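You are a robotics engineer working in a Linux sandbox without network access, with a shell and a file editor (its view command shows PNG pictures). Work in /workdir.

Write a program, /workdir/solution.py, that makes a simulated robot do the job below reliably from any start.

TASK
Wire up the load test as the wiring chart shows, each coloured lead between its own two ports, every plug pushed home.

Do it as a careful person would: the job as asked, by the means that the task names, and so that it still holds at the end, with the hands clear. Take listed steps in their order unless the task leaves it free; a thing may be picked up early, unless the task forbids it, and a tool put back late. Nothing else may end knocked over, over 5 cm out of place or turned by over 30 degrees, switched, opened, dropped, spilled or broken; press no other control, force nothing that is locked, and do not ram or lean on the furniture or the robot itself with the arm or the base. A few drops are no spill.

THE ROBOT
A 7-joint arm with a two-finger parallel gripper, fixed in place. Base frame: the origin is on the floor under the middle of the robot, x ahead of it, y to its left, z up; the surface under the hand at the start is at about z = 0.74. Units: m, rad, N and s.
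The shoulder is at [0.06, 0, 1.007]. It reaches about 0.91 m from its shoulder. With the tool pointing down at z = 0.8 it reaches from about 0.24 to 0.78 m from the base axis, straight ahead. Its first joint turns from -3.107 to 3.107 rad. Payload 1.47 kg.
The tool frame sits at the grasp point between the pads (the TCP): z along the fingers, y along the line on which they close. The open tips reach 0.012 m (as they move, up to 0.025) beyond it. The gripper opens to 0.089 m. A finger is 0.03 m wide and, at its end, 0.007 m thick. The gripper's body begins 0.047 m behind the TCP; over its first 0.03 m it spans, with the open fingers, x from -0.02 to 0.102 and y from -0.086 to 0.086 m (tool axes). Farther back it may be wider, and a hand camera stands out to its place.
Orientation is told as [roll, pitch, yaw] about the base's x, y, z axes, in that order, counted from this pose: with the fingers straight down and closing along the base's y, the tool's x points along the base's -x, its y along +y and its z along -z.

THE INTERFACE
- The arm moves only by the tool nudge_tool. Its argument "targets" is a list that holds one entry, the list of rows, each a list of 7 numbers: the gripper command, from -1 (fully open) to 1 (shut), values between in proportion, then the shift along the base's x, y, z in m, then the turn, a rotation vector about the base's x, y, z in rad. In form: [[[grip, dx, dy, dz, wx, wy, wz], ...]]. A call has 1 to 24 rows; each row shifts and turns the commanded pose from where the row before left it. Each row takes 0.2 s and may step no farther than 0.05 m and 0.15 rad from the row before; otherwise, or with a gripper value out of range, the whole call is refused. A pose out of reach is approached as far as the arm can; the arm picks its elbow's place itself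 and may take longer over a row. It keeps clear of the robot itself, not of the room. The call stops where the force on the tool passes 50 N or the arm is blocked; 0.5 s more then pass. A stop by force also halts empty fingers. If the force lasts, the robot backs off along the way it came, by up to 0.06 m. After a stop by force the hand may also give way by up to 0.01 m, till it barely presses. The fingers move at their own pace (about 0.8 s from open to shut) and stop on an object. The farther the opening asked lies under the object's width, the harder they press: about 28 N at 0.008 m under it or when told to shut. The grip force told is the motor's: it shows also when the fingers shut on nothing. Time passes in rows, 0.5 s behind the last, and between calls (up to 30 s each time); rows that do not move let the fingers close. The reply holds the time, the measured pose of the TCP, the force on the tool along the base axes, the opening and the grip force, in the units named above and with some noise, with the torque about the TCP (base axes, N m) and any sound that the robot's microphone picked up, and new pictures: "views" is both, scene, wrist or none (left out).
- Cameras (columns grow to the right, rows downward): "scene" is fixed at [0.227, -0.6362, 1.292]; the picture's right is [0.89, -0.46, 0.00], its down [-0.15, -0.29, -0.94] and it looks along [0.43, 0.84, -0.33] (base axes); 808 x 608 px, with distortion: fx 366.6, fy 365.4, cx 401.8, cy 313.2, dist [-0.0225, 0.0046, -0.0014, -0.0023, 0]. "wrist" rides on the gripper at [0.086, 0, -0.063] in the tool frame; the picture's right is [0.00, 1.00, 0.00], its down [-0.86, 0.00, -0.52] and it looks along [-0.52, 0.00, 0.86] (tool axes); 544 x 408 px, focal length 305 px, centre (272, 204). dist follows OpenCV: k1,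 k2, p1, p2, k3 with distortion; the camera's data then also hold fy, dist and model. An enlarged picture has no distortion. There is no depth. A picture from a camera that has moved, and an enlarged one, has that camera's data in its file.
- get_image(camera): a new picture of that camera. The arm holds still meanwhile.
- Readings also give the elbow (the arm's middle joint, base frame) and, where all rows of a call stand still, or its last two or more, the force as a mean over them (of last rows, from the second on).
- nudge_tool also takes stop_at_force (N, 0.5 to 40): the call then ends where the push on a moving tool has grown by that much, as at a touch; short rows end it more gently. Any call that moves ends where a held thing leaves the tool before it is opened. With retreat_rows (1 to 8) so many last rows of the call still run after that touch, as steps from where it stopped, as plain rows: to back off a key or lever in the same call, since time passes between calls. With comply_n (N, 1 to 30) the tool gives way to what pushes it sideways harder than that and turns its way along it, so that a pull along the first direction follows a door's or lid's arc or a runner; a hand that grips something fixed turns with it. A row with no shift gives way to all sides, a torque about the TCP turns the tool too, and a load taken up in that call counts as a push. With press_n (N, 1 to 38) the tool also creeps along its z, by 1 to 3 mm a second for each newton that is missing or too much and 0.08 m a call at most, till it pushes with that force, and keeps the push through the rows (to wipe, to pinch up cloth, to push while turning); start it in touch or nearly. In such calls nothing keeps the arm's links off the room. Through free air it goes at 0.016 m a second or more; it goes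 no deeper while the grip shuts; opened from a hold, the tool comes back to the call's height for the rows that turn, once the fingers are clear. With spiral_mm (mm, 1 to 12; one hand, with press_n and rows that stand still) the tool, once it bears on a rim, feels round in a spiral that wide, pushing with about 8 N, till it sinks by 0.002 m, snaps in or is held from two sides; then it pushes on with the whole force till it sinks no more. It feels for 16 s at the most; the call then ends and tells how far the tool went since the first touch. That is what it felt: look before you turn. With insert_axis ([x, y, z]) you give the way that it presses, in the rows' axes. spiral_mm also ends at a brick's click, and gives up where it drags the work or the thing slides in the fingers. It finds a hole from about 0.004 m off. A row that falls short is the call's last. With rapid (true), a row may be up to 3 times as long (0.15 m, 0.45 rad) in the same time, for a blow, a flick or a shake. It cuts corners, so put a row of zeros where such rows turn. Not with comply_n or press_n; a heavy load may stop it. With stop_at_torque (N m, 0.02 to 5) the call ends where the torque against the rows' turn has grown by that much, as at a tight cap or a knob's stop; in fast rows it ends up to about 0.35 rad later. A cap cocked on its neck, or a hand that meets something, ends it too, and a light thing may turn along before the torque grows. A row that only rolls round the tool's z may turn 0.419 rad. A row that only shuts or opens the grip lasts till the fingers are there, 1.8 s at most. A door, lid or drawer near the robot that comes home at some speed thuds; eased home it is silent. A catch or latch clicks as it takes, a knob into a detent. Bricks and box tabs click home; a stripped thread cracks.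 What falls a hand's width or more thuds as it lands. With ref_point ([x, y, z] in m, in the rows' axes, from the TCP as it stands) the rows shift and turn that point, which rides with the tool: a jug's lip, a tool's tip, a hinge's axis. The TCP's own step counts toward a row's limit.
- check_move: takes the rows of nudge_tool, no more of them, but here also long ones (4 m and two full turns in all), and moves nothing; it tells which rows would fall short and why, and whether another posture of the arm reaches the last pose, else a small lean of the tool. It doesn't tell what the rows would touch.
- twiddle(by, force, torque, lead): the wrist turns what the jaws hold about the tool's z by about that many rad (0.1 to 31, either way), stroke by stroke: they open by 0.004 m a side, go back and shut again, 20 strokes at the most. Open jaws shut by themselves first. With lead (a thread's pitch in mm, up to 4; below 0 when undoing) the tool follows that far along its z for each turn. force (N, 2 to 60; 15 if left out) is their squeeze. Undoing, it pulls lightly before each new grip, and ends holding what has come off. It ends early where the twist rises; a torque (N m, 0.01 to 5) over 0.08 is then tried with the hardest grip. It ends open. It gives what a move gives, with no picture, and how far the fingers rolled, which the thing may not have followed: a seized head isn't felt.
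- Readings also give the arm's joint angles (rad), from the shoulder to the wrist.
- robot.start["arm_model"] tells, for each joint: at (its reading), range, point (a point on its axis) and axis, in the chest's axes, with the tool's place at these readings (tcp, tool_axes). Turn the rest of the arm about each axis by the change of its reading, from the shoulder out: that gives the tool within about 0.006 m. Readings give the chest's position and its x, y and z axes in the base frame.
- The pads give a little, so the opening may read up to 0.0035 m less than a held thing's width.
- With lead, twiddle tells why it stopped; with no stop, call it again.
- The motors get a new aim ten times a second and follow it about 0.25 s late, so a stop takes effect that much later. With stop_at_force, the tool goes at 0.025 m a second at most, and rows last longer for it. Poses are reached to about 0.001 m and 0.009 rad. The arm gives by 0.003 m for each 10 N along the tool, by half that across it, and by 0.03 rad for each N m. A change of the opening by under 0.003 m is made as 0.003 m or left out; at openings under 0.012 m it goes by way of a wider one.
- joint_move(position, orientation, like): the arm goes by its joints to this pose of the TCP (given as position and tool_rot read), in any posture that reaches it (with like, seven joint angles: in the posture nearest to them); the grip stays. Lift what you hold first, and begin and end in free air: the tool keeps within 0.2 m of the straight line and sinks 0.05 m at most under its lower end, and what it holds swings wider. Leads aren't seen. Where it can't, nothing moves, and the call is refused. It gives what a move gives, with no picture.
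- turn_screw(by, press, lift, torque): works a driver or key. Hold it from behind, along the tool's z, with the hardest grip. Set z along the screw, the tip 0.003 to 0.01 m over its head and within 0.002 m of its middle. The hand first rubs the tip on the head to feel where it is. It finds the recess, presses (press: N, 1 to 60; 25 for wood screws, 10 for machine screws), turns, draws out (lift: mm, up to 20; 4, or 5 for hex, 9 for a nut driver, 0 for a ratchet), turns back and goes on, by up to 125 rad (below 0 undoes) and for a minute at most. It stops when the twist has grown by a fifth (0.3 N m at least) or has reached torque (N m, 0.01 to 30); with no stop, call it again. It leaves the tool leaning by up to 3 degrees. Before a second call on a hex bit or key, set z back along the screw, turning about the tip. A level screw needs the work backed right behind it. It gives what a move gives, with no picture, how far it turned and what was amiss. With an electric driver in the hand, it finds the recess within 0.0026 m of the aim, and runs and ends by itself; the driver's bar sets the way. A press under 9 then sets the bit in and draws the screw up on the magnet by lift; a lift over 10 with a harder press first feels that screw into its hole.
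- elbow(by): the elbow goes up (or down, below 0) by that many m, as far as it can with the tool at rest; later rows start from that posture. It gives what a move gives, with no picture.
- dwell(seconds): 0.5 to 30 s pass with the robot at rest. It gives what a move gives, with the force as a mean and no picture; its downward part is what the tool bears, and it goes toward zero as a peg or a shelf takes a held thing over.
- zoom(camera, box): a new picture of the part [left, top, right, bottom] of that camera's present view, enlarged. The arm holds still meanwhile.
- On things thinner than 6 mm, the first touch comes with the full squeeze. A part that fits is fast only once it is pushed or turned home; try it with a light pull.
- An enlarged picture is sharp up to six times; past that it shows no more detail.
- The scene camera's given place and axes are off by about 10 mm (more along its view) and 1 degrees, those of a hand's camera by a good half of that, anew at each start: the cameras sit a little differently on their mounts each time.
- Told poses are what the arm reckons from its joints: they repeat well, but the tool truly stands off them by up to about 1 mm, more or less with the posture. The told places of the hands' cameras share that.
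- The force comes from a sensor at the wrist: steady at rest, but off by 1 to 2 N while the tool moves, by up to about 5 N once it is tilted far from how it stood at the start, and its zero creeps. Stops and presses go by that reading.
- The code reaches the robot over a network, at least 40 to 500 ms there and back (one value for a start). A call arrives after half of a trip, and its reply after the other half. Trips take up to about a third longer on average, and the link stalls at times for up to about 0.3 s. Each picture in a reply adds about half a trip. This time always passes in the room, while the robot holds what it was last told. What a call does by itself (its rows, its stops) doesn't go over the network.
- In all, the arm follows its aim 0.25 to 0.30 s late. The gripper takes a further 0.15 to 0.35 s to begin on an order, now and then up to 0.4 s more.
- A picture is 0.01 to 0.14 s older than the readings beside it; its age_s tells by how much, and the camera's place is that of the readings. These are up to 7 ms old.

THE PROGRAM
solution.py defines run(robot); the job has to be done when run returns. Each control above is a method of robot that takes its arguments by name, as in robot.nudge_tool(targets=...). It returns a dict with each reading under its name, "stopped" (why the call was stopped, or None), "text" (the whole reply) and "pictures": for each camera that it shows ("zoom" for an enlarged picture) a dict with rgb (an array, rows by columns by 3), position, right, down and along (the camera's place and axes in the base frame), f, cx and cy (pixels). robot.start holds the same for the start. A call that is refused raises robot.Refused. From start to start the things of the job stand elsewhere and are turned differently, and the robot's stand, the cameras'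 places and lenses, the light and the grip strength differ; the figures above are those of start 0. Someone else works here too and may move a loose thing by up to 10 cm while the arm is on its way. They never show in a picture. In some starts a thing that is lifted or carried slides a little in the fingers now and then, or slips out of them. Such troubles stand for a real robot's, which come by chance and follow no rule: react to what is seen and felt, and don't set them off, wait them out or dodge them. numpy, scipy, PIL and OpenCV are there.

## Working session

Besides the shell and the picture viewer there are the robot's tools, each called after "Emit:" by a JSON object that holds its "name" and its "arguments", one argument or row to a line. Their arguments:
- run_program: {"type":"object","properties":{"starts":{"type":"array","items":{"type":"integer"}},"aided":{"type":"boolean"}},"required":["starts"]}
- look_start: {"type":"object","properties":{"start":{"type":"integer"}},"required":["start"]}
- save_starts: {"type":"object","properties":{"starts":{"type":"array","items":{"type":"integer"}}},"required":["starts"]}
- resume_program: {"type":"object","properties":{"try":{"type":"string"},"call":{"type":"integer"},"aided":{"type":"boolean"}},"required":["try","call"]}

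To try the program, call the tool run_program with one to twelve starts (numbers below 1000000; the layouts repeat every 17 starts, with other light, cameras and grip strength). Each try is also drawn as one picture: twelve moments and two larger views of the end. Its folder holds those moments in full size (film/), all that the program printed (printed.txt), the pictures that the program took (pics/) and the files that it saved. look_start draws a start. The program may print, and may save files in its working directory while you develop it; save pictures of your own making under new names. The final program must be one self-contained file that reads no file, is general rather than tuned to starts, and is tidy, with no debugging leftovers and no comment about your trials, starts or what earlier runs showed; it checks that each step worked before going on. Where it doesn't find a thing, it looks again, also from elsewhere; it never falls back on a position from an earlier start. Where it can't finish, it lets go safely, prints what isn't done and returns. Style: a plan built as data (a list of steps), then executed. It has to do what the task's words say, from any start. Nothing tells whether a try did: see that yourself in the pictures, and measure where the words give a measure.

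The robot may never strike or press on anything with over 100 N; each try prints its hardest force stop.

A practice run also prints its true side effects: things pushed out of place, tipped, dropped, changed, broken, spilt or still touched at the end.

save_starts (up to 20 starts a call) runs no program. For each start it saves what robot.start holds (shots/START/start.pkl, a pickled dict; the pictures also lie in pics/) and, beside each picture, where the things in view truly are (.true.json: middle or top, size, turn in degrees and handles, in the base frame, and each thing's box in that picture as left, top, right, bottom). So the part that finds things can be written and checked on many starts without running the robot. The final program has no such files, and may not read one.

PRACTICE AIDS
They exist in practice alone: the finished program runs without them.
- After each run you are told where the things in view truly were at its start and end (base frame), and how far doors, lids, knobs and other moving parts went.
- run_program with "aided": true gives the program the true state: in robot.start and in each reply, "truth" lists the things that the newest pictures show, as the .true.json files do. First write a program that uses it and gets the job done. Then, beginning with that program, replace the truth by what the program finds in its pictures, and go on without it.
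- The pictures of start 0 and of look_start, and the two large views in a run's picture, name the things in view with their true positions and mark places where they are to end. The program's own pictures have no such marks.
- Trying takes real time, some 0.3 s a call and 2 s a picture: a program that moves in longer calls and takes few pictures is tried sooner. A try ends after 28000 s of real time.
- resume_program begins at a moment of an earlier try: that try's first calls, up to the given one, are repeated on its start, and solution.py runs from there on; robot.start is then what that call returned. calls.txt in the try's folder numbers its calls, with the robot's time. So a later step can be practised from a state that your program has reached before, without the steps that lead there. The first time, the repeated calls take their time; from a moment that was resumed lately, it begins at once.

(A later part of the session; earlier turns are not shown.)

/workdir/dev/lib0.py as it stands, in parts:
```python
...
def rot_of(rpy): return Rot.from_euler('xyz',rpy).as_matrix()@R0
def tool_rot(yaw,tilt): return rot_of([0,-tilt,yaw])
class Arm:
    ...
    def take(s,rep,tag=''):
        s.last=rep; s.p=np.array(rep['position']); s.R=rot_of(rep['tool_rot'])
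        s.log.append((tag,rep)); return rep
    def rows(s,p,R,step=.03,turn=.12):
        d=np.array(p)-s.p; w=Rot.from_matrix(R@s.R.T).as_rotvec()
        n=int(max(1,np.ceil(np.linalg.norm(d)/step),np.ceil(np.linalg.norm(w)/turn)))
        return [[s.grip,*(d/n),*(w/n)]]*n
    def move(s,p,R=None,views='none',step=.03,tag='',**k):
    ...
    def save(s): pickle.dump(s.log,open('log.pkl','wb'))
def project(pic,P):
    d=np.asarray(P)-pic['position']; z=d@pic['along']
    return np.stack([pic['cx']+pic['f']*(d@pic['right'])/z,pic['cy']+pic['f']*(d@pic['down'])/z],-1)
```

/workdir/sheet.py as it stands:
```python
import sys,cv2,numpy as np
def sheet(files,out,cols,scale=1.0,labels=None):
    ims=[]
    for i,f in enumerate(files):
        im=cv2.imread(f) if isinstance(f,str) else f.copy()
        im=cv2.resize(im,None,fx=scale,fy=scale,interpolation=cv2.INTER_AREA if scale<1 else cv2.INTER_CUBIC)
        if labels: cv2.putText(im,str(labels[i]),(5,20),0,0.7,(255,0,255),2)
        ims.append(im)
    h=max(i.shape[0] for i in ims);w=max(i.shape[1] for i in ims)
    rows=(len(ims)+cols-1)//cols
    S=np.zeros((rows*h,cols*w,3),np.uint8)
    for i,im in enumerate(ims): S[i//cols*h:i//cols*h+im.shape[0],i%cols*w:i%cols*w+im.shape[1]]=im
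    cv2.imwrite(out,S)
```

Emit:
{"name": "run_program", "arguments": {
  "starts": [16],
  "aided": true
}}

```text
start 16: the program ran to its end; ended at 50 s after 36 calls; force stops 0; side effects: none; picture: runs/003_start16/film.png
truly, at the start (base frame, m): red lead middle [0.343, 0.3, 0.742]; red plug middle [0.484, 0.313, 0.746], turned -99.0 degrees; red plug middle [0.474, 0.246, 0.746], turned -99.0 degrees; yellow lead middle [0.324, 0.427, 0.742]; yellow plug middle [0.464, 0.451, 0.746], turned -94.0 degrees; yellow plug middle [0.46, 0.383, 0.746], turned -94.0 degrees; black lead middle [0.395, 0.032, 0.742]; black plug middle [0.537, 0.032, 0.746], turned -104.0 degrees; black plug middle [0.521, -0.034, 0.746], turned -104.0 degrees; green lead middle [0.348, 0.124, 0.742]; green plug middle [0.489, 0.146, 0.746], turned -95.0 degrees; green plug middle [0.483, 0.078, 0.746], turned -95.0 degrees; orange lead middle [0.325, -0.234, 0.742]; orange plug middle [0.453, -0.171, 0.746], turned -78.0 degrees; orange plug middle [0.468, -0.238, 0.746], turned -78.0 degrees; blue lead middle [0.399, -0.152, 0.743]
truly, at the end (base frame, m): red lead middle [0.343, 0.3, 0.742]; red plug middle [0.484, 0.313, 0.746], turned -99.0 degrees; red plug middle [0.474, 0.246, 0.746], turned -99.0 degrees; yellow lead middle [0.324, 0.427, 0.742]; yellow plug middle [0.464, 0.451, 0.746], turned -94.0 degrees; yellow plug middle [0.46, 0.383, 0.746], turned -94.0 degrees; black lead middle [0.395, 0.032, 0.742]; black plug middle [0.537, 0.032, 0.746], turned -104.0 degrees; black plug middle [0.521, -0.034, 0.746], turned -104.0 degrees; green lead middle [0.348, 0.124, 0.742]; green plug middle [0.489, 0.146, 0.746], turned -95.0 degrees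; green plug middle [0.483, 0.078, 0.746], turned -95.0 degrees; orange lead middle [0.325, -0.234, 0.742]; orange plug middle [0.453, -0.171, 0.746], turned -78.0 degrees; orange plug middle [0.468, -0.238, 0.746], turned -78.0 degrees; blue lead middle [0.399, -0.152, 0.743]
8, 0.389, 0.525, -2.95]
elbow: [0.1421, 0.1079, 1.2721]
joints allow a turn about the tool's z of: [6.283, -0.175]
chest position: [-0.0002, -0.0, 1.0071]
chest axes: [[1.0, 0.0, 0.0], [0.0, 1.0, 0.0], [0.0, 0.0, 1.0]]
stopped in row 7: the force on the tool changed by as much as was asked; the commanded pose now lies on the row's line, as far along as the tool got
free move [0.44  0.2   0.775] -> [0.4399, 0.2001, 0.7752] [-0.003, 0.003, 0.0] F [-0.2, 0.0, -0.3] 0.0221 None 41.2 0.5
grip 0.3 0.0308 0.1 [0.4398, 0.2002, 0.775] 42.3
touch move [0.44 0.2  0.75] -> [0.4395, 0.2004, 0.7649] [-0.003, 0.003, 0.0] F [-0.3, -0.1, 0.1] 0.0308 stopped in row 8: the force on the tool changed by as much as was asked; the commanded pose now lies on the row's line, as far along as the tool got 44.5 1.1
clock: 44.5
position: [0.4395, 0.2004, 0.7649]
tool_rot: [-0.003, 0.003, 0.0]
contact_force: [-0.3, -0.1, 0.1]
torque: [-0.02, -0.02, 0.0]
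opening: 0.0308
finger_force: 0.0
joint angles: [1.155, 0.323, -0.639, 2.384, 0.377, 0.532, -2.929]
elbow: [0.142, 0.109, 1.2719]
joints allow a turn about the tool's z of: [6.283, -0.175]
chest position: [-0.0002, -0.0, 1.0071]
chest axes: [[1.0, 0.0, 0.0], [0.0, 1.0, 0.0], [0.0, 0.0, 1.0]]
stopped in row 8: the force on the tool changed by as much as was asked; the commanded pose now lies on the row's line, as far along as the tool got
free move [0.44  0.2   0.775] -> [0.4401, 0.2, 0.7744] [-0.003, 0.003, 0.0] F [-0.1, -0.1, 0.1] 0.0308 None 45.3 0.8
grip 0 0.0439 0.0 [0.4401, 0.1998, 0.7742] 46.6
touch move [0.44 0.2  0.75] -> [0.4404, 0.2, 0.7635] [0.0, 0.002, -0.002] F [0.0, 0.0, 0.3] 0.0439 stopped in row 8: the force on the tool changed by as much as was asked; the commanded pose now lies on the row's line, as far along as the tool got 48.8 1.0
clock: 48.8
position: [0.4404, 0.2, 0.7635]
tool_rot: [0.0, 0.002, -0.002]
contact_force: [0.0, 0.0, 0.3]
torque: [-0.01, 0.01, 0.0]
opening: 0.0439
finger_force: 0.1
joint angles: [1.141, 0.323, -0.625, 2.386, 0.382, 0.524, -2.934]
elbow: [0.1439, 0.1077, 1.2711]
joints allow a turn about the tool's z of: [6.283, -0.175]
chest position: [-0.0002, -0.0, 1.0071]
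chest axes: [[1.0, 0.0, 0.0], [0.0, 1.0, 0.0], [0.0, 0.0, 1.0]]
stopped in row 8: the force on the tool changed by as much as was asked; the commanded pose now lies on the row's line, as far along as the tool got
free move [0.44  0.2   0.775] -> [0.4397, 0.1994, 0.7751] [0.0, 0.002, -0.002] F [-0.2, -0.2, -0.3] 0.0439 None 49.8 0.5
```

```bash
cd /workdir; ls runs/003_start16 runs/003_start16/*/ | head -70; head -c 6000 runs/003_start16/printed.txt; grep -E "touch|grip" runs/003_start16/printed.txt | cut -c1-150
```

```text
runs/003_start16:
calls.txt
film
film.png
log.pkl
pics
printed.txt
solution.py

runs/003_start16/film/:
00_0s.png
01_2s.png
02_9s.png
03_15s.png
04_22s.png
05_27s.png
06_27s.png
07_33s.png
08_38s.png
09_44s.png
10_50s.png
11_50s.png

runs/003_start16/pics/:
000_scene.json
000_scene.png
000_wrist.json
000_wrist.png
001_scene.json
001_scene.png
001_wrist.json
001_wrist.png
002_wrist.json
002_wrist.png
003_zoom.json
003_zoom.png
004_wrist.json
004_wrist.png
005_zoom.json
005_zoom.png
006_wrist.json
006_wrist.png
008_zoom.json
008_zoom.png
009_wrist.json
009_wrist.png
010_zoom.json
010_zoom.png
011_wrist.json
011_wrist.png
013_wrist.json
013_wrist.png
014_zoom.json
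014_zoom.png
016_wrist.json
016_wrist.png
017_wrist.json
017_wrist.png
019_wrist.json
019_wrist.png
020_wrist.json
020_wrist.png
021_wrist.json
021_wrist.png
022_wrist.json
022_wrist.png
044_zoom.json
044_zoom.png
['Refused', '__class__', '__copy__', '__deepcopy__', '__delattr__', '__dict__', '__dir__', '__doc__', '__eq__', '__firstlineno__', '__format__', '__ge__', '__getattr__', '__getattribute__', '__getstate__', '__gt__', '__hash__', '__init__', '__init_subclass__', '__le__', '__lt__', '__module__', '__ne__', '__new__', '__reduce__', '__reduce_ex__', '__repr__', '__setattr__', '__sizeof__', '__static_attributes__', '__str__', '__subclasshook__', '__weakref__', '_answer', '_n', 'start']
chart move [0.47  0.261 1.   ] -> [0.47, 0.2616, 1.0005] [0.0, -0.958, 0.0] F [-2.1, -1.1, -2.7] 0.0888 None 2.2 2.6
clock: 2.2
position: [0.47, 0.2616, 1.0005]
tool_rot: [0.0, -0.958, 0.0]
contact_force: [-2.1, -1.1, -2.7]
torque: [0.09, -0.54, 0.14]
opening: 0.0888
finger_force: 0.1
joint angles: [0.305, -0.305, 0.367, 2.505, -1.332, 0.464, -1.332]
elbow: [0.0151, 0.0061, 1.3009]
joints allow a turn about the tool's z of: [4.538, -1.745]
chest position: [-0.0002, -0.0, 1.0071]
chest axes: [[1.0, 0.0, 0.0], [0.0, 1.0, 0.0], [0.0, 0.0, 1.0]]
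dict_keys(['stopped', 'text', 'clock', 'position', 'tool_rot', 'contact_force', 'torque', 'opening', 'finger_force', 'joint angles', 'elbow', "joints allow a turn about the tool's z of", 'chest position', 'chest axes', 'truth', 'pictures'])
panel move [0.5  0.39 0.87] -> [0.4999, 0.3902, 0.8703] [0.0, -0.524, -0.005] F [-1.0, -0.6, -2.1] 0.0888 None 4.5 1.7
panel move [0.5  0.26 0.87] -> [0.4995, 0.2584, 0.8694] [0.0, -0.526, 0.003] F [-1.7, -1.0, -1.9] 0.0888 None 6.5 1.4
panel move [0.5  0.08 0.87] -> [0.5004, 0.0805, 0.8699] [0.002, -0.526, 0.003] F [-1.8, -1.3, -1.4] 0.0888 None 8.6 1.5
panel move [ 0.5  -0.14  0.87] -> [0.5013, -0.1385, 0.87] [0.003, -0.518, 0.0] F [-1.1, -0.5, -1.6] 0.0888 None 11.2 1.5
2.00 times; it has an f, cx and cy of its own
{'stopped': None, 'text': '2.00 times; it has an f, cx and cy of its own', '2.00 times; it has an f, cx and cy of its own': '', 'truth': [{'name': 'red lead', 'centre': [0.343, 0.3, 0.742], 'corners': [[0.457, 0.317, 0.746], [0.261, 0.334, 0.742], [0.257, 0.289, 0.742], [0.447, 0.25, 0.746]], 'top_z': 0.746}, {'name': 'red plug', 'centre': [0.484, 0.313, 0.746], 'size': [0.012, 0.012, 0.059], 'yaw': -99.0, 'tilt': 90, 'foot_top_z': [0.74, 0.752]}, {'name': 'red plug', 'centre': [0.474, 0.246, 0.746], 'size': [0.012, 0.012, 0.059], 'yaw': -99.0, 'tilt': 90, 'foot_top_z': [0.74, 0.752]}, {'name': 'yellow lead', 'centre': [0.324, 0.427, 0.742], 'corners': [[0.437, 0.453, 0.746], [0.239, 0.46, 0.742], [0.236, 0.411, 0.742], [0.432, 0.385, 0.746]], 'top_z': 0.746}, {'name': 'yellow plug', 'centre': [0.464, 0.451, 0.746], 'size': [0.012, 0.012, 0.059], 'yaw': -94.0, 'tilt': 90, 'foot_top_z': [0.74, 0.752]}, {'name': 'yellow plug', 'centre': [0.46, 0.383, 0.746], 'size': [0.012, 0.012, 0.059], 'yaw': -94.0, 'tilt': 90, 'foot_top_z':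 [0.74, 0.752]}, {'name': 'black lead', 'centre': [0.395, 0.032, 0.742], 'corners': [[0.51, 0.038, 0.746], [0.318, 0.078, 0.742], [0.307, 0.028, 0.742], [0.494, -0.028, 0.746]], 'top_z': 0.746}, {'name': 'black plug', 'centre': [0.537, 0.032, 0.746], 'size': [0.012, 0.012, 0.059], 'yaw': -104.0, 'tilt': 90, 'foot_top_z': [0.74, 0.752]}, {'name': 'black plug', 'centre': [0.521, -0.034, 0.746], 'size': [0.012, 0.012, 0.059], 'yaw': -104.0, 'tilt': 90, 'foot_top_z': [0.74, 0.752]}, {'name': 'green lead', 'centre': [0.348, 0.124, 0.742], 'corners': [[0.462, 0.148, 0.746], [0.265, 0.157, 0.742], [0.26, 0.11, 0.742], [0.456, 0.08, 0.746]], 'top_z': 0.746}, {'name': 'green plug', 'centre': [0.489, 0.146, 0.746], 'size': [0.012, 0.012, 0.059], 'yaw': -95.0, 'tilt': 90, 'foot_top_z': [0.74, 0.752]}, {'name': 'green plug', 'centre': [0.483, 0.078, 0.746], 'size': [0.012, 0.012, 0.059], 'yaw': -95.0, 'tilt': 90, 'foot_top_z': [0.74, 0.752]}, {'name': 'orange lead', 'centre': [0.325, -0.234, 0.742], 'corners': [[0.441, -0.243, 0.746], [0.426, -0.177, 0.746], [0.235, -0.225, 0.742], [0.245, -0.273, 0.742]], 'top_z': 0.746}, {'name': 'orange plug', 'centre': [0.453, -0.171, 0.746], 'size': [0.012, 0.012, 0.059], 'yaw': -78.0, 'tilt': 90, 'foot_top_z': [0.74, 0.752]}, {'name': 'orange plug', 'centre': [0.468, -0.238, 0.746], 'size': [0.012, 0.012, 0.059], 'yaw': -78.0, 'tilt': 90, 'foot_top_z': [0.74, 0.752]}, {'name': 'blue lead', 'centre': [0.399, -0.152, 0.743], 'corners': [[0.512, -0.153, 0.746], [0.493, -0.088, 0.746], [0.318, -0.139, 0.743], [0.344, -0.208, 0.745]], 'top_z': 0.746}], 'pictures': {'zoom': {'position': array([ 0.3952, -0.1393,  0.8828]), 'right': array([0.0027, 1.    , 0.0054]), 'down': array([ 0.4875, -0.0061,  0.8731]), 'along': array([ 8.731e-01,  2.000e-04, -4.875e-01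]), 'f': 610.1, 'cx': 272.0, 'cy': 288.0, 'age_s': 0.034, 'rgb': (408, 544, 3)}}}
plug move [0.484 0.313 0.86 ] -> [0.4832, 0.3112, 0.8599] [-0.005, -0.002, -0.159] F [0.2, 0.2, -0.4] 0.0888 None 15.4 2.3
plug move [0.484 0.313 0.79 ] -> [0.484, 0.3129, 0.7906] [0.0, -0.001, -0.157] F [-0.2, 0.4, 0.1] 0.0888 None 16.8 1.1
free move [0.46 0.2  0.83] -> [0.4588, 0.1998, 0.83] [0.003, -0.004, 0.002] F [-0.6, -0.4, -0.2] 0.0888 None 18.8 0.9
grip -0.5 0.0667 0.1 [0.4593, 0.1995, 0.8302] 20.0
grip 0 0.0439 0.1 [0.4593, 0.1995, 0.8302] 21.6
grip 0.3 0.0308 0.1 [0.4593, 0.1995, 0.8302] 23.1
grip 0.5 0.0221 0.0 [0.4593, 0.1995, 0.8302] 24.5
grip 0.7 0.0129 0.0 [0.4593, 0.1995, 0.8302] 25.8
grip 1 0.0 22.4 [0.4593, 0.1995, 0.8302] 27.2
free move [0.44 0.2  0.78] -> [0.441, 0.2001, 0.78] [-0.004, 0.0, -0.003] F [0.1, -0.3, -0.4] 0.0 None 28.4 0.8
grip 1 0.0 22.3 [0.4408, 0.2005, 0.7795] 29.2
touch move [0.44 0.2  0.75] -> [0.4403, 0.2003, 0.7641] [-0.005, 0.003, -0.002] F [-0.5, -0.1, 0.4] 0.0 stopped in row 10: the force on the tool changed by as much as was asked; the commanded pose now lies on the row's line, as far along as the tool got 31.9 1.4
clock: 31.9
position: [0.4403, 0.2003, 0.7641]
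tool_rot: [-0.005, 0.003, -0.002]
contact_force: [-0.5, -0.1, 0.4]
torque: [0.01, -0.03, 0.0]
opening: 0.0
finger_force: 23.0
joint angles: [1.18, 0grip -0.5 0.0667 0.1 [0.4593, 0.1995, 0.8302] 20.0
grip 0 0.0439 0.1 [0.4593, 0.1995, 0.8302] 21.6
grip 0.3 0.0308 0.1 [0.4593, 0.1995, 0.8302] 23.1
grip 0.5 0.0221 0.0 [0.4593, 0.1995, 0.8302] 24.5
grip 0.7 0.0129 0.0 [0.4593, 0.1995, 0.8302] 25.8
grip 1 0.0 22.4 [0.4593, 0.1995, 0.8302] 27.2
grip 1 0.0 22.3 [0.4408, 0.2005, 0.7795] 29.2
touch move [0.44 0.2  0.75] -> [0.4403, 0.2003, 0.7641] [-0.005, 0.003, -0.002] F [-0.5, -0.1, 0.4] 0.0 stopped in row 10: the force on the tool chang
grip 0.7 0.0129 0.1 [0.4392, 0.2001, 0.7746] 34.0
touch move [0.44 0.2  0.75] -> [0.4402, 0.2, 0.7651] [0.003, -0.001, -0.002] F [-0.1, -0.1, 0.3] 0.0129 stopped in row 7: the force on the tool change
grip 0.5 0.0221 0.0 [0.4397, 0.1999, 0.7751] 38.2
touch move [0.44 0.2  0.75] -> [0.4402, 0.2002, 0.765] [0.004, -0.002, 0.007] F [0.1, 0.2, 0.2] 0.0221 stopped in row 7: the force on the tool changed
grip 0.3 0.0308 0.1 [0.4398, 0.2002, 0.775] 42.3
touch move [0.44 0.2  0.75] -> [0.4395, 0.2004, 0.7649] [-0.003, 0.003, 0.0] F [-0.3, -0.1, 0.1] 0.0308 stopped in row 8: the force on the tool change
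grip 0 0.0439 0.0 [0.4401, 0.1998, 0.7742] 46.6
touch move [0.44 0.2  0.75] -> [0.4404, 0.2, 0.7635] [0.0, 0.002, -0.002] F [0.0, 0.0, 0.3] 0.0439 stopped in row 8: the force on the tool changed by 
```

View /workdir/runs/003_start16/film.png

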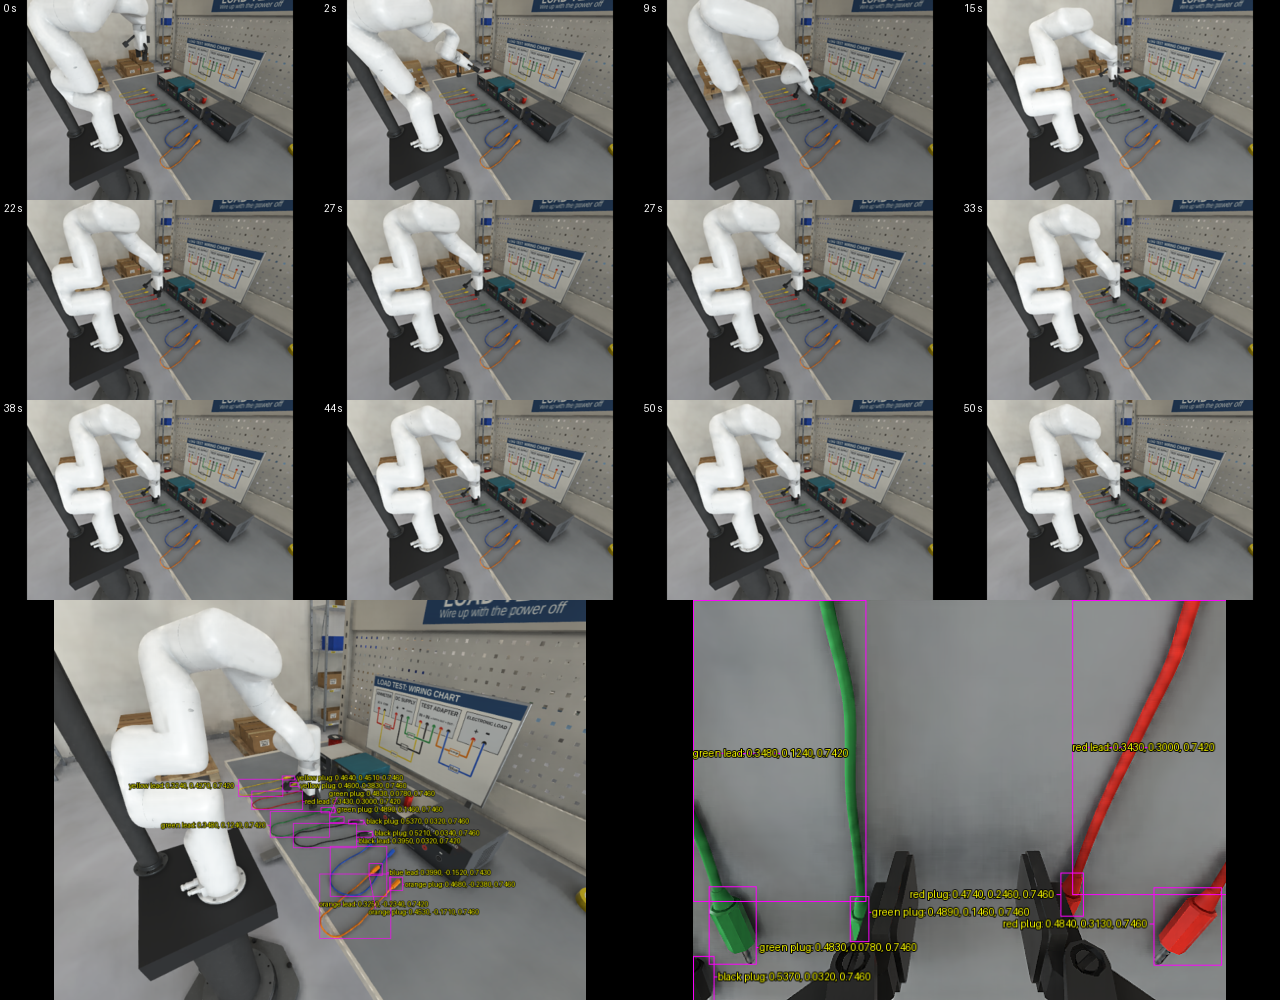

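```bash
cd /workdir; python3 -c "
from sheet import *
import glob
f=sorted(glob.glob('runs/003_start16/pics/*.png'))
f=[x for x in f if 'scene' not in x][1:]
ims=[cv2.imread(x)[::-1,::-1] for x in f]
sheet(ims[:9],'v/a.png',3,1.1,[x[-13:] for x in f])
sheet(ims[9:],'v/b.png',4,0.9,[x[-13:] for x in f[9:]])
"
```

```text
(no output)
```

View /workdir/v/a.png

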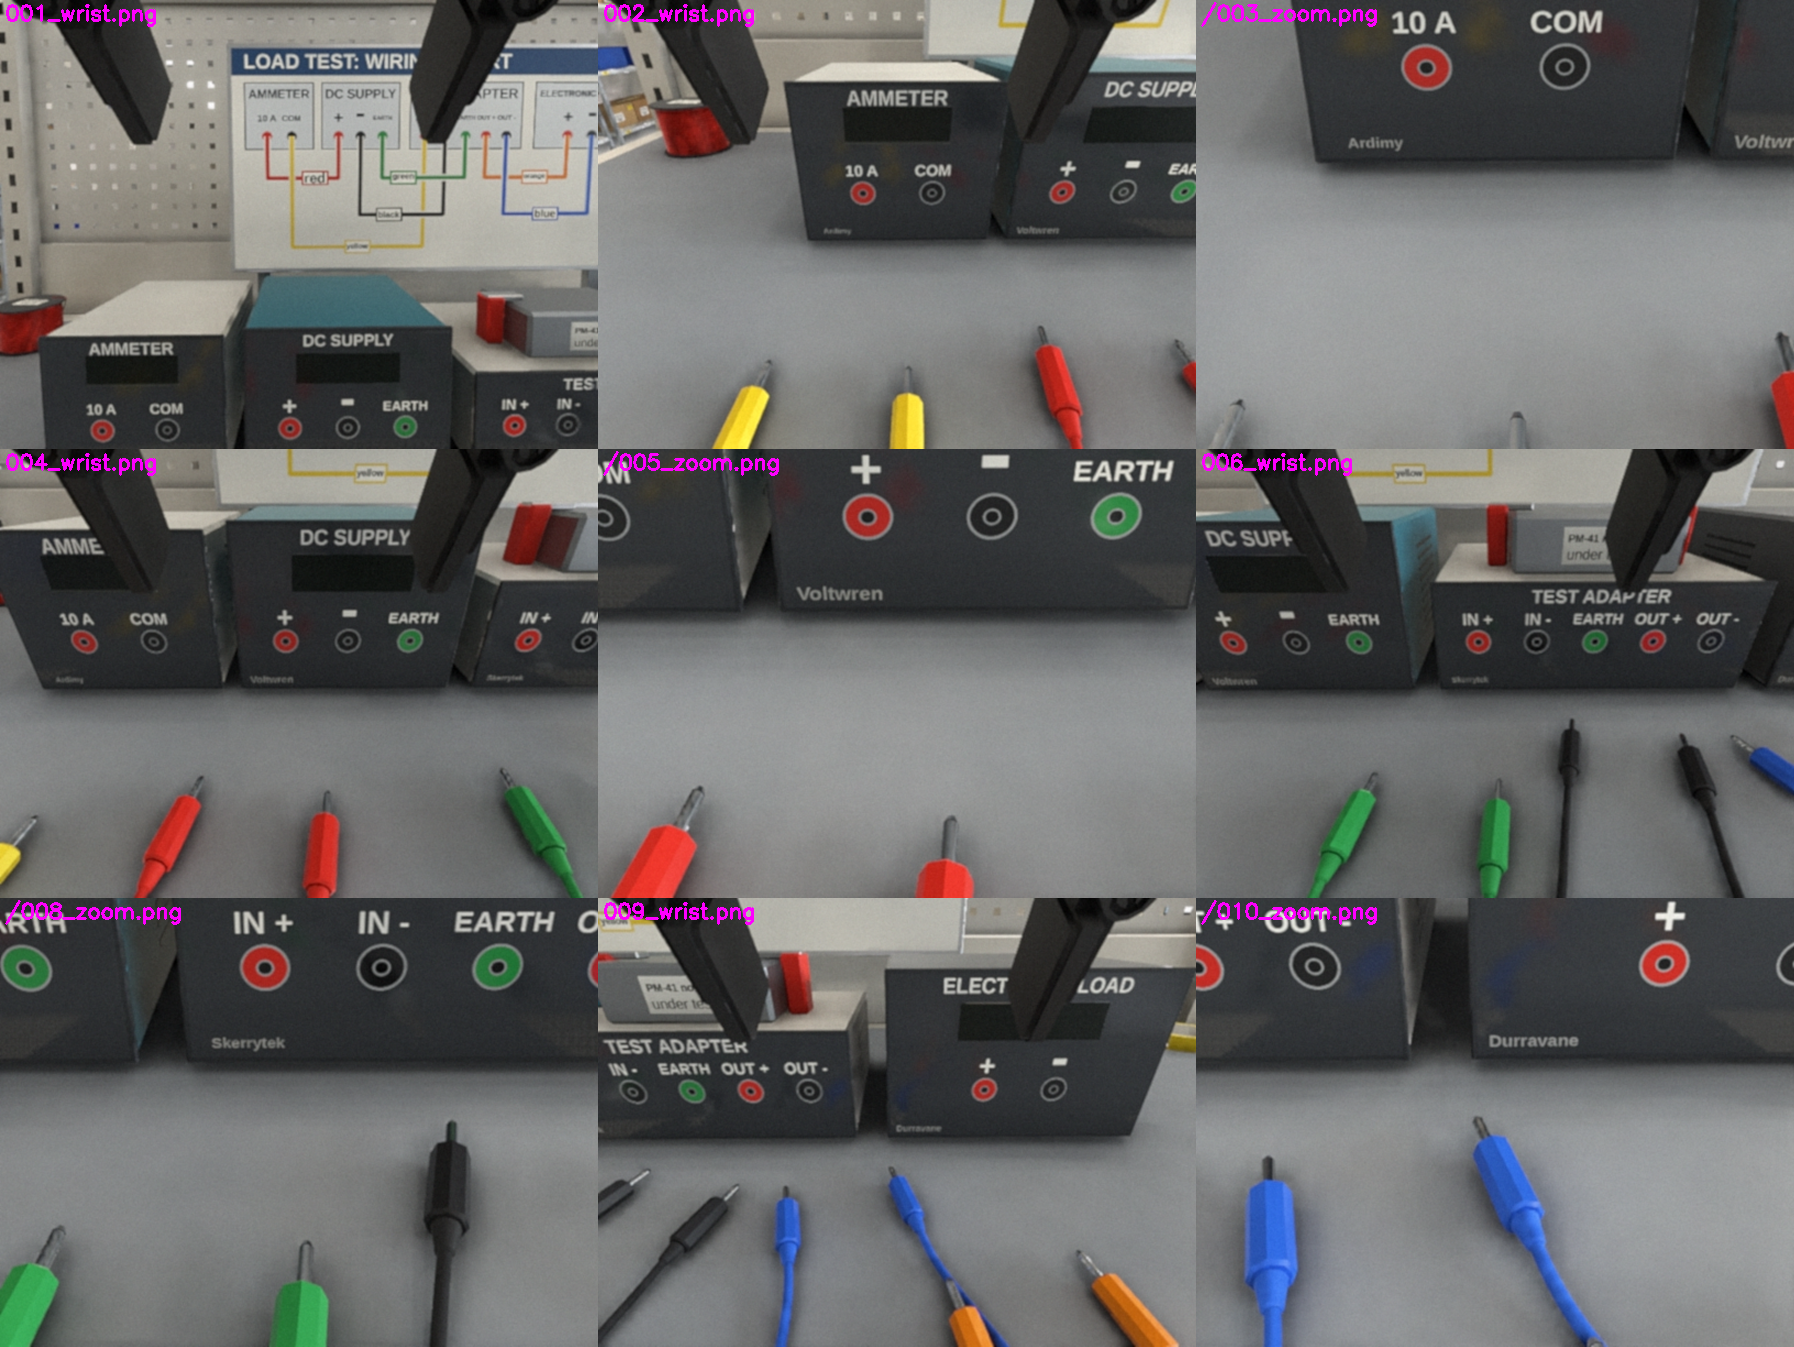

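View /workdir/v/b.png

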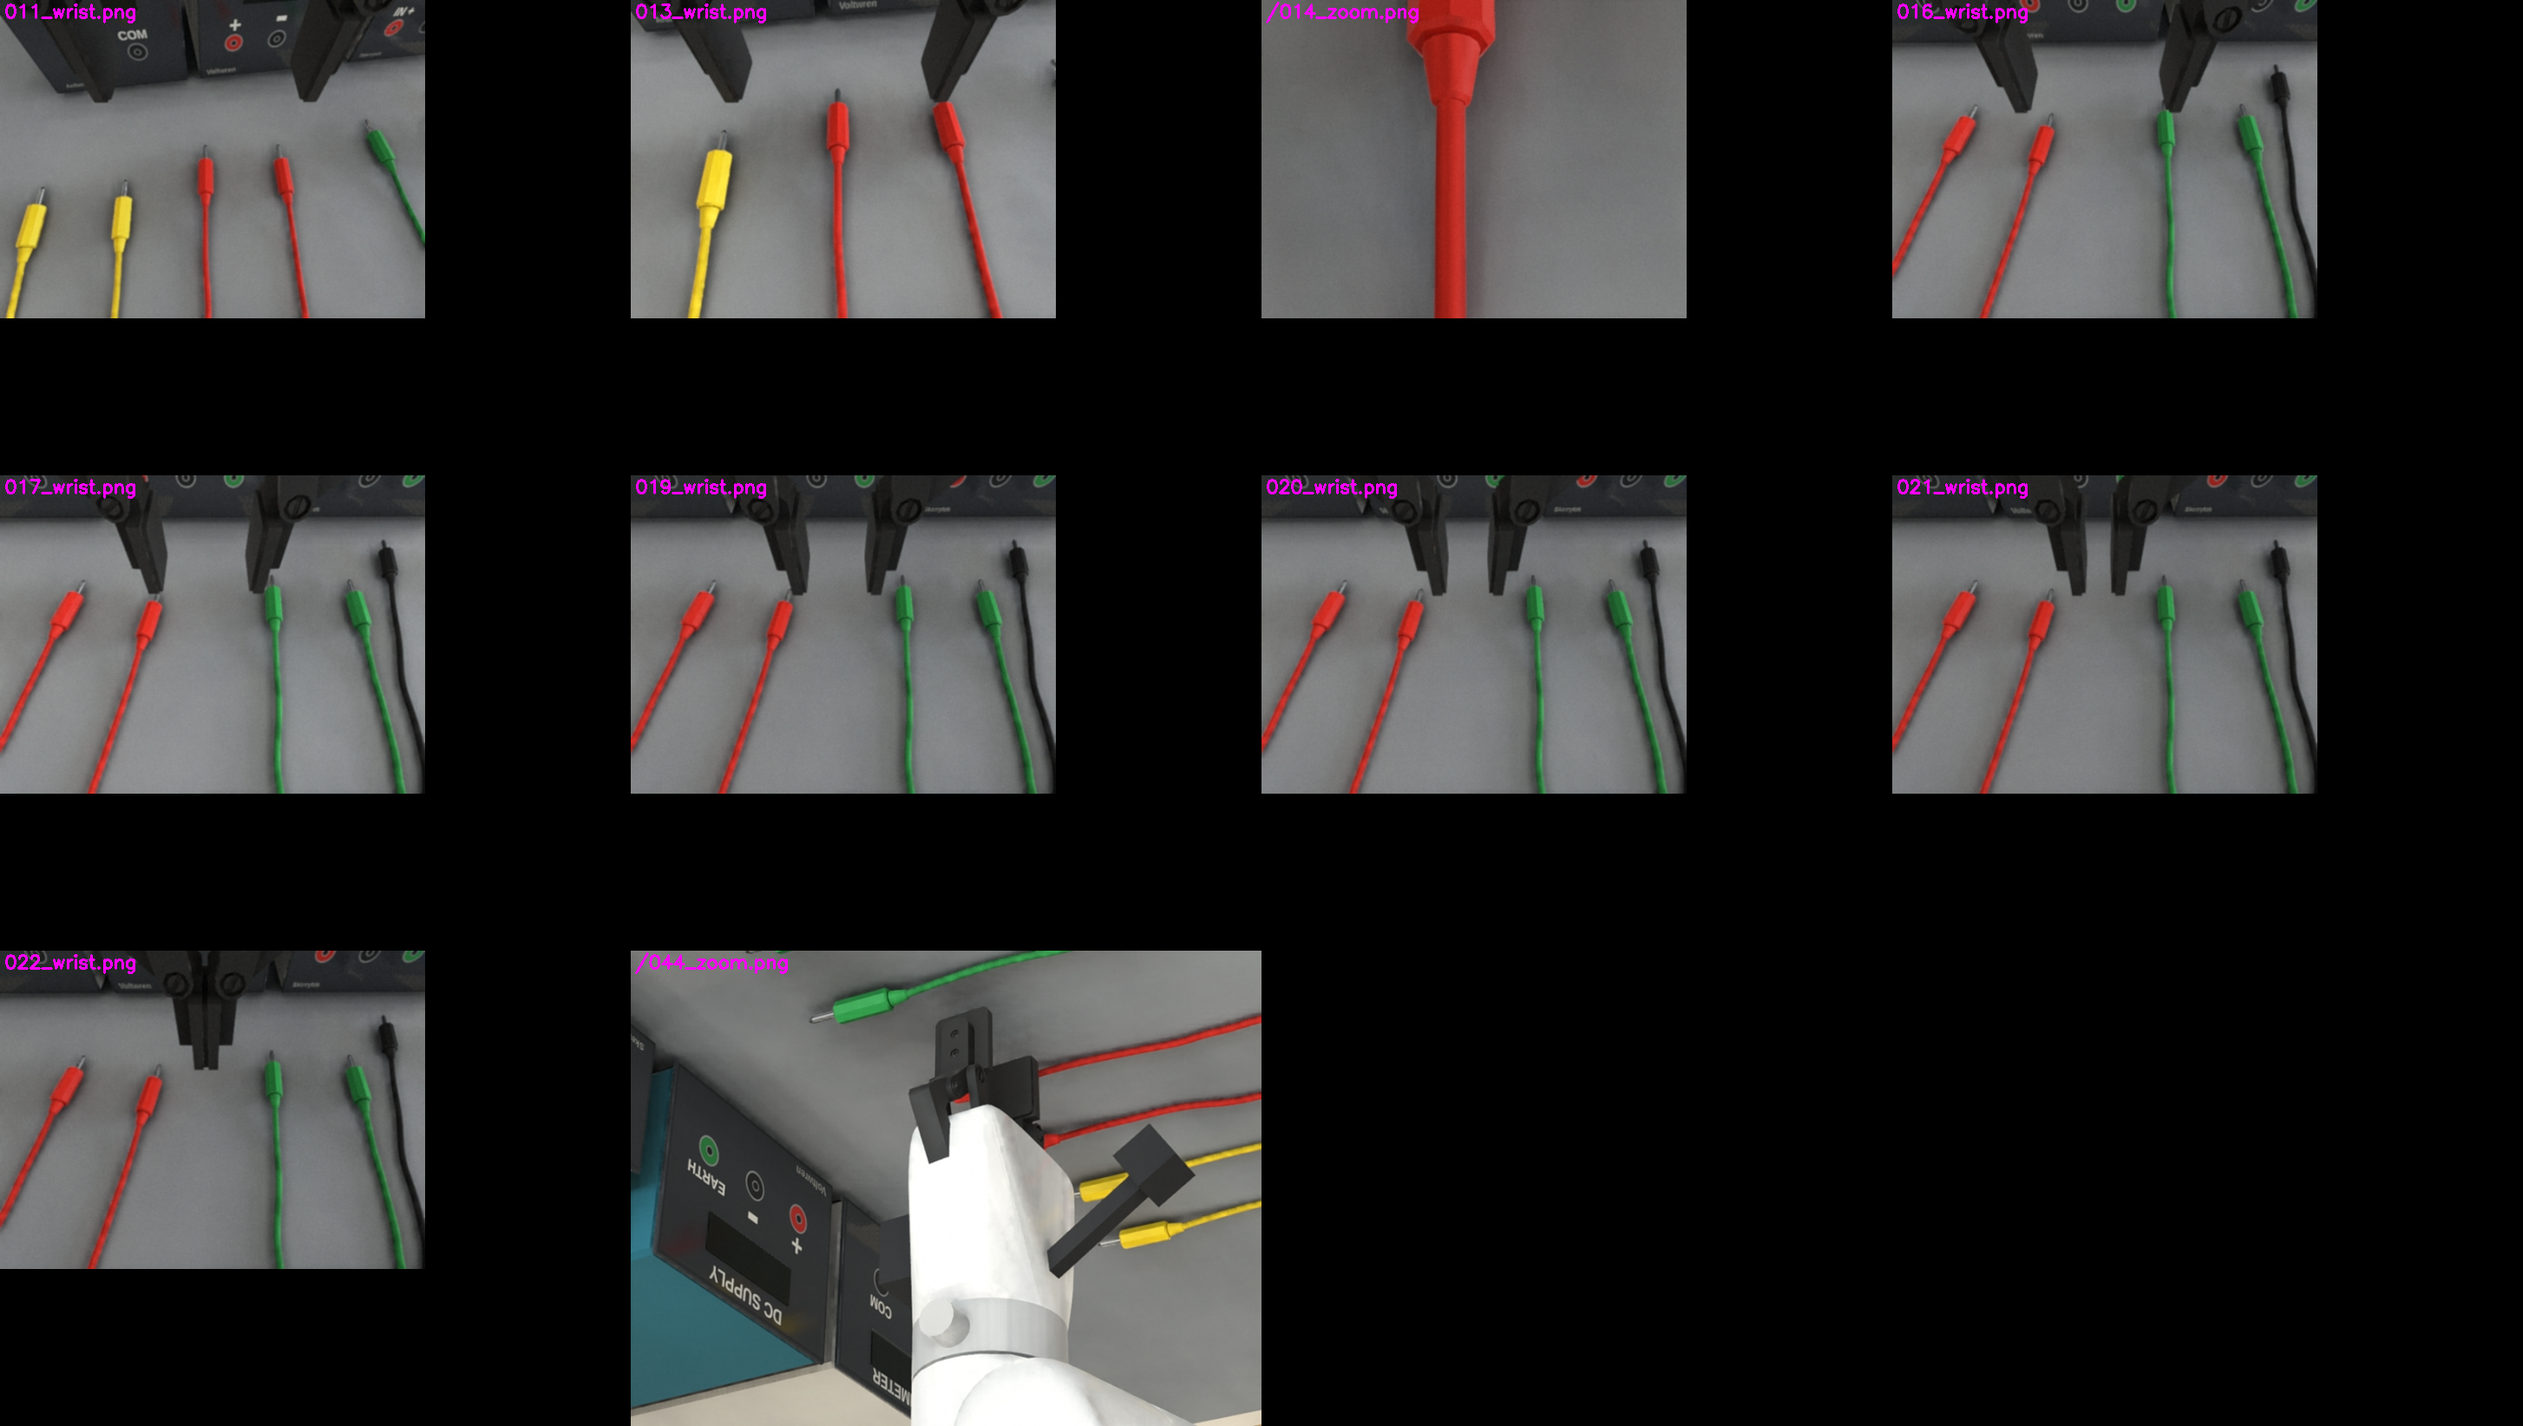

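```bash
cd /workdir; cat > dev/t1.py <<'E'
import sys; sys.path.insert(0,'/workdir/dev'); sys.path.insert(0,'/workdir')
from lib0 import *
from scipy.optimize import least_squares
log=pickle.load(open('runs/003_start16/log.pkl','rb'))
pics=[]
for tag,r in log:
    for c,p in r.get('pictures',{}).items():
        if c=='wrist':
            R=rot_of(r['tool_rot']); C=np.stack([p['right'],p['down'],p['along']],1)
            print(tag,(R.T@(p['position']-r['position'])).round(4), np.round((R.T@C).ravel(),4))
            pics.append(p)
# manual obs (flipped 1.1x sheet coordinates)
def un(x,y,k): return (543.5+.0-(x-(k%3)*598.4)/1.1+.5-.5, 407.5-(y-(k//3)*448.8)/1.1)
obs={0:{1:(102,430,0),2:(862,193,1),3:(84,642,3)},1:{1:(167,430,0),2:(932,193,1),3:(153,642,3)},
2:{1:(289,428,0),2:(1062,192,1),3:(285,641,3),4:(1233,643,5)},3:{1:(347,427,0),2:(1123,191,1),3:(347,641,3),4:(1296,643,5)},4:{1:(405,426,0),2:(1183,191,1),3:(410,641,3),4:(1358,642,5)},
5:{1:(514,425,0),3:(528,640,3),4:(1478,642,5)},6:{1:(568,425,0),4:(1536,641,5),5:(633,1092,7)},7:{4:(1594,641,5),5:(692,1091,7)},8:{4:(1652,641,5),5:(750,1091,7)},9:{4:(1711,641,5),5:(809,1090,7)}}
for k,o in obs.items():
    f=lambda X: np.concatenate([project(pics[i],X)-un(*v) for i,v in o.items()])
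    s=least_squares(f,[.6,.2,.78]); print(k,s.x.round(4),np.abs(s.fun).max().round(1))
def ortho(p,o,u,v,w,h,res):
    U,V=np.meshgrid(np.arange(w)*res,np.arange(h)*res)
    q=project(p,np.array(o)+U[...,None]*u+V[...,None]*v).astype(np.float32)
    return cv2.remap(p['rgb'],q[...,0],q[...,1],cv2.INTER_CUBIC)
r=[cv2.cvtColor(ortho(pics[i],[.605,.48,.87],np.array([0,-1.,0]),np.array([0,0,-1.]),1500,280,.0005),cv2.COLOR_RGB2BGR) for i in (2,4,5)]
cv2.imwrite('v/a.png',np.vstack(r))
E
python3 dev/t1.py
```

```text
start [ 0.0856  0.0002 -0.0638] [-2.000e-04 -8.561e-01 -5.168e-01  1.000e+00 -1.400e-03  1.800e-03
 -2.300e-03 -5.168e-01  8.561e-01]
chart [ 0.0855  0.0003 -0.0634] [-1.900e-03 -8.559e-01 -5.173e-01  1.000e+00 -1.900e-03 -7.000e-04
 -4.000e-04 -5.173e-01  8.559e-01]
panel [ 0.0852  0.0001 -0.0634] [-1.100e-03 -8.565e-01 -5.160e-01  1.000e+00 -1.600e-03  6.000e-04
 -1.200e-03 -5.160e-01  8.565e-01]
panel [ 0.0852  0.0004 -0.0638] [-0.0013 -0.8566 -0.516   1.     -0.0023  0.0015 -0.0024 -0.516   0.8566]
panel [ 0.0854  0.0001 -0.0637] [-1.500e-03 -8.564e-01 -5.163e-01  1.000e+00 -1.900e-03  1.000e-04
 -1.000e-03 -5.163e-01  8.564e-01]
panel [ 0.0855  0.0002 -0.0636] [-1.800e-03 -8.557e-01 -5.175e-01  1.000e+00 -2.600e-03  7.000e-04
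 -2.100e-03 -5.175e-01  8.557e-01]
plug [ 0.0857  0.0004 -0.0642] [ 1.000e-04 -8.570e-01 -5.154e-01  1.000e+00 -8.000e-04  1.600e-03
 -1.900e-03 -5.155e-01  8.569e-01]
plug [ 0.0857  0.0002 -0.0642] [ 3.0000e-04 -8.5610e-01 -5.1680e-01  1.0001e+00 -5.0000e-04  1.3000e-03
 -1.4000e-03 -5.1680e-01  8.5610e-01]
 [ 0.0856  0.0004 -0.0642] [-9.000e-04 -8.564e-01 -5.163e-01  1.000e+00 -2.000e-03  1.400e-03
 -2.200e-03 -5.163e-01  8.564e-01]
 [ 0.0856  0.0005 -0.0642] [-9.000e-04 -8.564e-01 -5.164e-01  1.000e+00 -1.900e-03  1.400e-03
 -2.200e-03 -5.164e-01  8.564e-01]
 [ 0.0856  0.0005 -0.0642] [-9.000e-04 -8.564e-01 -5.164e-01  1.000e+00 -1.900e-03  1.400e-03
 -2.200e-03 -5.164e-01  8.564e-01]
 [ 0.0856  0.0005 -0.0642] [-8.000e-04 -8.564e-01 -5.164e-01  1.000e+00 -1.900e-03  1.400e-03
 -2.200e-03 -5.164e-01  8.564e-01]
 [ 0.0856  0.0005 -0.0642] [-8.000e-04 -8.564e-01 -5.164e-01  1.000e+00 -1.900e-03  1.400e-03
 -2.200e-03 -5.164e-01  8.564e-01]
 [ 0.0856  0.0005 -0.0642] [-9.000e-04 -8.564e-01 -5.164e-01  1.000e+00 -2.000e-03  1.400e-03
 -2.200e-03 -5.164e-01  8.564e-01]
0 [0.6214 0.4166 0.7844] 3.1
1 [0.6208 0.3653 0.7845] 3.2
2 [0.6184 0.2702 0.786 ] 5.0
3 [0.6196 0.225  0.7857] 5.2
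4 [0.6206 0.1797 0.7855] 5.4
5 [0.6217 0.0926 0.7857] 5.0
6 [0.619  0.0523 0.7869] 5.7
7 [0.6177 0.0102 0.7852] 0.4
8 [ 0.6178 -0.0316  0.785 ] 0.4
9 [ 0.6181 -0.0742  0.7851] 0.1
```

```bash
cd /workdir; cat dev/lib0.py > solution.py; cat >> solution.py <<'E'
def run(robot):
    a=Arm(robot)
    def mv(p,yaw,tilt,**k):
        r=a.move(p,tool_rot(np.radians(yaw),np.radians(tilt)),**k); print('    q',r['joint angles'],r['elbow'],r.get("joints allow a turn about the tool's z of")); return r
    def chk(wps):
        p,R=a.p,a.R; rows=[]
        for q,yaw,tilt in wps:
            Rn=tool_rot(np.radians(yaw),np.radians(tilt))
            rows.append([float(x) for x in (a.grip,*(np.array(q)-p),*Rot.from_matrix(Rn@R.T).as_rotvec())]); p,R=np.array(q),Rn
        t=time.time(); r=robot.check_move(targets=[rows]); print('CHECK',wps,'\n   ',{k:v for k,v in r.items() if k not in('truth','pictures')},time.time()-t)
    try:
        mv([.5,.2,.86],0,15)
        chk([([.5,.2,.80],30,15),([.5,.2,.80],60,15),([.5,.2,.80],90,15)])
        chk([([.5,.2,.80],0,15),([.5,0,.80],0,15),([.5,-.2,.80],0,15),([.5,-.4,.80],0,15),([.5,-.55,.80],0,15)])
        chk([([.5,.2,.80],0,15),([.85,.2,.80],0,15)])
        chk([([.5,.2,.80],0,15)])
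        for yaw in (20,40,60,80,40,0): mv([.5,.2,.82],yaw,15)
        for y in (0,-.2,-.35,-.5,-.2,.2): mv([.55,y,.82],0,15)
        r=robot.joint_move(position=[.5,-.2,.9],orientation=[0,-.26,0],like=[-.4,.2,0,2.2,0,.5,2.7]); a.take(r); print(r['text'])
        for y in (-.2,0,.2,.35,.5): mv([.55,y,.82],0,15)
    finally: a.save()
E
```

```text
(no output)
```

Emit:
{"name": "run_program", "arguments": {
  "starts": [16]
}}

```text
start 16: the program ran to its end; ended at 38 s after 23 calls; force stops 0; side effects: none; picture: runs/004_start16/film.png
truly, at the start (base frame, m): red lead middle [0.343, 0.3, 0.742]; red plug middle [0.484, 0.313, 0.746], turned -99.0 degrees; red plug middle [0.474, 0.246, 0.746], turned -99.0 degrees; yellow lead middle [0.324, 0.427, 0.742]; yellow plug middle [0.464, 0.451, 0.746], turned -94.0 degrees; yellow plug middle [0.46, 0.383, 0.746], turned -94.0 degrees; black lead middle [0.395, 0.032, 0.742]; black plug middle [0.537, 0.032, 0.746], turned -104.0 degrees; black plug middle [0.521, -0.034, 0.746], turned -104.0 degrees; green lead middle [0.348, 0.124, 0.742]; green plug middle [0.489, 0.146, 0.746], turned -95.0 degrees; green plug middle [0.483, 0.078, 0.746], turned -95.0 degrees; orange lead middle [0.325, -0.234, 0.742]; orange plug middle [0.453, -0.171, 0.746], turned -78.0 degrees; orange plug middle [0.468, -0.238, 0.746], turned -78.0 degrees; blue lead middle [0.399, -0.152, 0.743]
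truly, at the end (base frame, m): red lead middle [0.343, 0.3, 0.742]; red plug middle [0.484, 0.313, 0.746], turned -99.0 degrees; red plug middle [0.474, 0.246, 0.746], turned -99.0 degrees; yellow lead middle [0.324, 0.427, 0.742]; yellow plug middle [0.464, 0.451, 0.746], turned -94.0 degrees; yellow plug middle [0.46, 0.383, 0.746], turned -94.0 degrees; black lead middle [0.394, 0.031, 0.742]; black plug middle [0.536, 0.029, 0.746], turned -100.0 degrees; black plug middle [0.521, -0.034, 0.746], turned -104.0 degrees; green lead middle [0.347, 0.117, 0.743]; green plug middle [0.486, 0.129, 0.746], turned -103.0 degrees; green plug middle [0.471, 0.026, 0.747], turned -119.0 degrees; orange lead middle [0.325, -0.234, 0.742]; orange plug middle [0.453, -0.171, 0.746], turned -78.0 degrees; orange plug middle [0.468, -0.238, 0.746], turned -78.0 degrees; blue lead middle [0.399, -0.152, 0.743]
0.2   0.82] -> [0.5504, -0.1996, 0.8202] [-0.004, -0.265, 0.003] F [-0.9, -0.4, -1.3] 0.0888 None 15.6 0.9
    q [-1.681, 1.717, 1.728, 2.115, -1.726, 1.538, -2.735] [0.0799, -0.2948, 0.9723] [5.76, -0.175]
 move [ 0.55 -0.35  0.82] -> [0.5492, -0.3489, 0.8207] [0.0, -0.258, -0.016] F [-0.9, -0.5, -1.0] 0.0888 None 17.6 0.8
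    q [-1.723, 1.592, 1.667, 1.787, -1.592, 1.412, -3.061] [0.0679, -0.2981, 1.0059] [6.109, 0.0]
 move [ 0.55 -0.5   0.82] -> [0.5493, -0.3484, 0.8206] [0.0, -0.26, -0.016] F [-0.4, -0.4, -0.9] 0.0888 None 18.5 0.6
    q [-1.723, 1.592, 1.667, 1.789, -1.592, 1.412, -3.06] [0.0679, -0.2981, 1.0059] [6.109, 0.0]
 move [ 0.55 -0.2   0.82] -> [0.5501, -0.2, 0.8202] [-0.002, -0.262, 0.002] F [-0.6, -0.4, -0.9] 0.0888 None 20.2 0.7
    q [-1.695, 1.573, 1.658, 2.108, -1.635, 1.407, -2.723] [0.0761, -0.2971, 1.011] [5.76, -0.175]
 move [0.55 0.2  0.82] -> [0.5508, 0.1997, 0.8197] [-0.002, -0.262, 0.0] F [-0.6, 0.1, -0.9] 0.0888 None 23.7 1.5
    q [-0.829, 1.463, 1.639, 2.107, -1.695, 1.503, -1.852] [0.2949, -0.179, 1.042] [5.061, -1.222]
clock: 29.4
position: [0.4996, -0.2002, 0.9002]
tool_rot: [-0.004, -0.262, 0.0]
contact_force: [-1.0, -0.2, -1.1]
torque: [0.03, -0.19, 0.0]
opening: 0.0888
finger_force: 0.0
joint angles: [-0.606, -0.01, 0.147, 2.335, 0.204, 0.588, 2.527]
elbow: [0.105, -0.0208, 1.301]
chest position: [-0.0002, -0.0, 1.0071]
chest axes: [[1.0, 0.0, 0.0], [0.0, 1.0, 0.0], [0.0, 0.0, 1.0]]
 move [ 0.55 -0.2   0.82] -> [0.5504, -0.2005, 0.8193] [0.005, -0.26, 0.002] F [-0.8, -0.7, -1.0] 0.0888 None 31.0 1.0
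    q [-0.552, 0.295, 0.147, 2.22, 0.175, 0.4, 2.569] [0.1789, -0.0639, 1.272] [1.047, -6.283]
 move [0.55 0.   0.82] -> [0.5497, 0.0005, 0.8201] [-0.002, -0.257, -0.002] F [-0.7, -0.5, -0.8] 0.0888 None 33.4 1.0
    q [0.206, 0.182, -0.195, 2.393, 0.091, 0.316, 3.079] [0.163, 0.011, 1.286] [0.0, -6.283]
 move [0.55 0.2  0.82] -> [0.5506, 0.1998, 0.8209] [0.0, -0.265, -0.002] F [-0.8, -0.1, -0.9] 0.0888 None 35.5 0.9
    q [1.443, 0.56, -1.031, 2.183, 0.733, 0.517, 3.065] [0.127, 0.171, 1.2409] [0.175, -6.283]
 move [0.55 0.35 0.82] -> [0.5479, 0.3499, 0.8186] [0.004, -0.26, 0.012] F [-0.5, -0.6, -0.8] 0.0888 None 37.5 1.1
    q [1.733, 1.515, -1.606, 1.792, 1.532, 1.333, 3.065] [0.0651, 0.2969, 1.025] [0.0, -6.109]
 move [0.55 0.5  0.82] -> [0.5481, 0.3485, 0.8184] [0.003, -0.26, 0.009] F [-0.5, -0.2, -0.6] 0.0888 None 38.4 0.4
    q [1.731, 1.513, -1.604, 1.794, 1.531, 1.332, 3.067] [0.0652, 0.2969, 1.0261] [0.0, -6.109]
```

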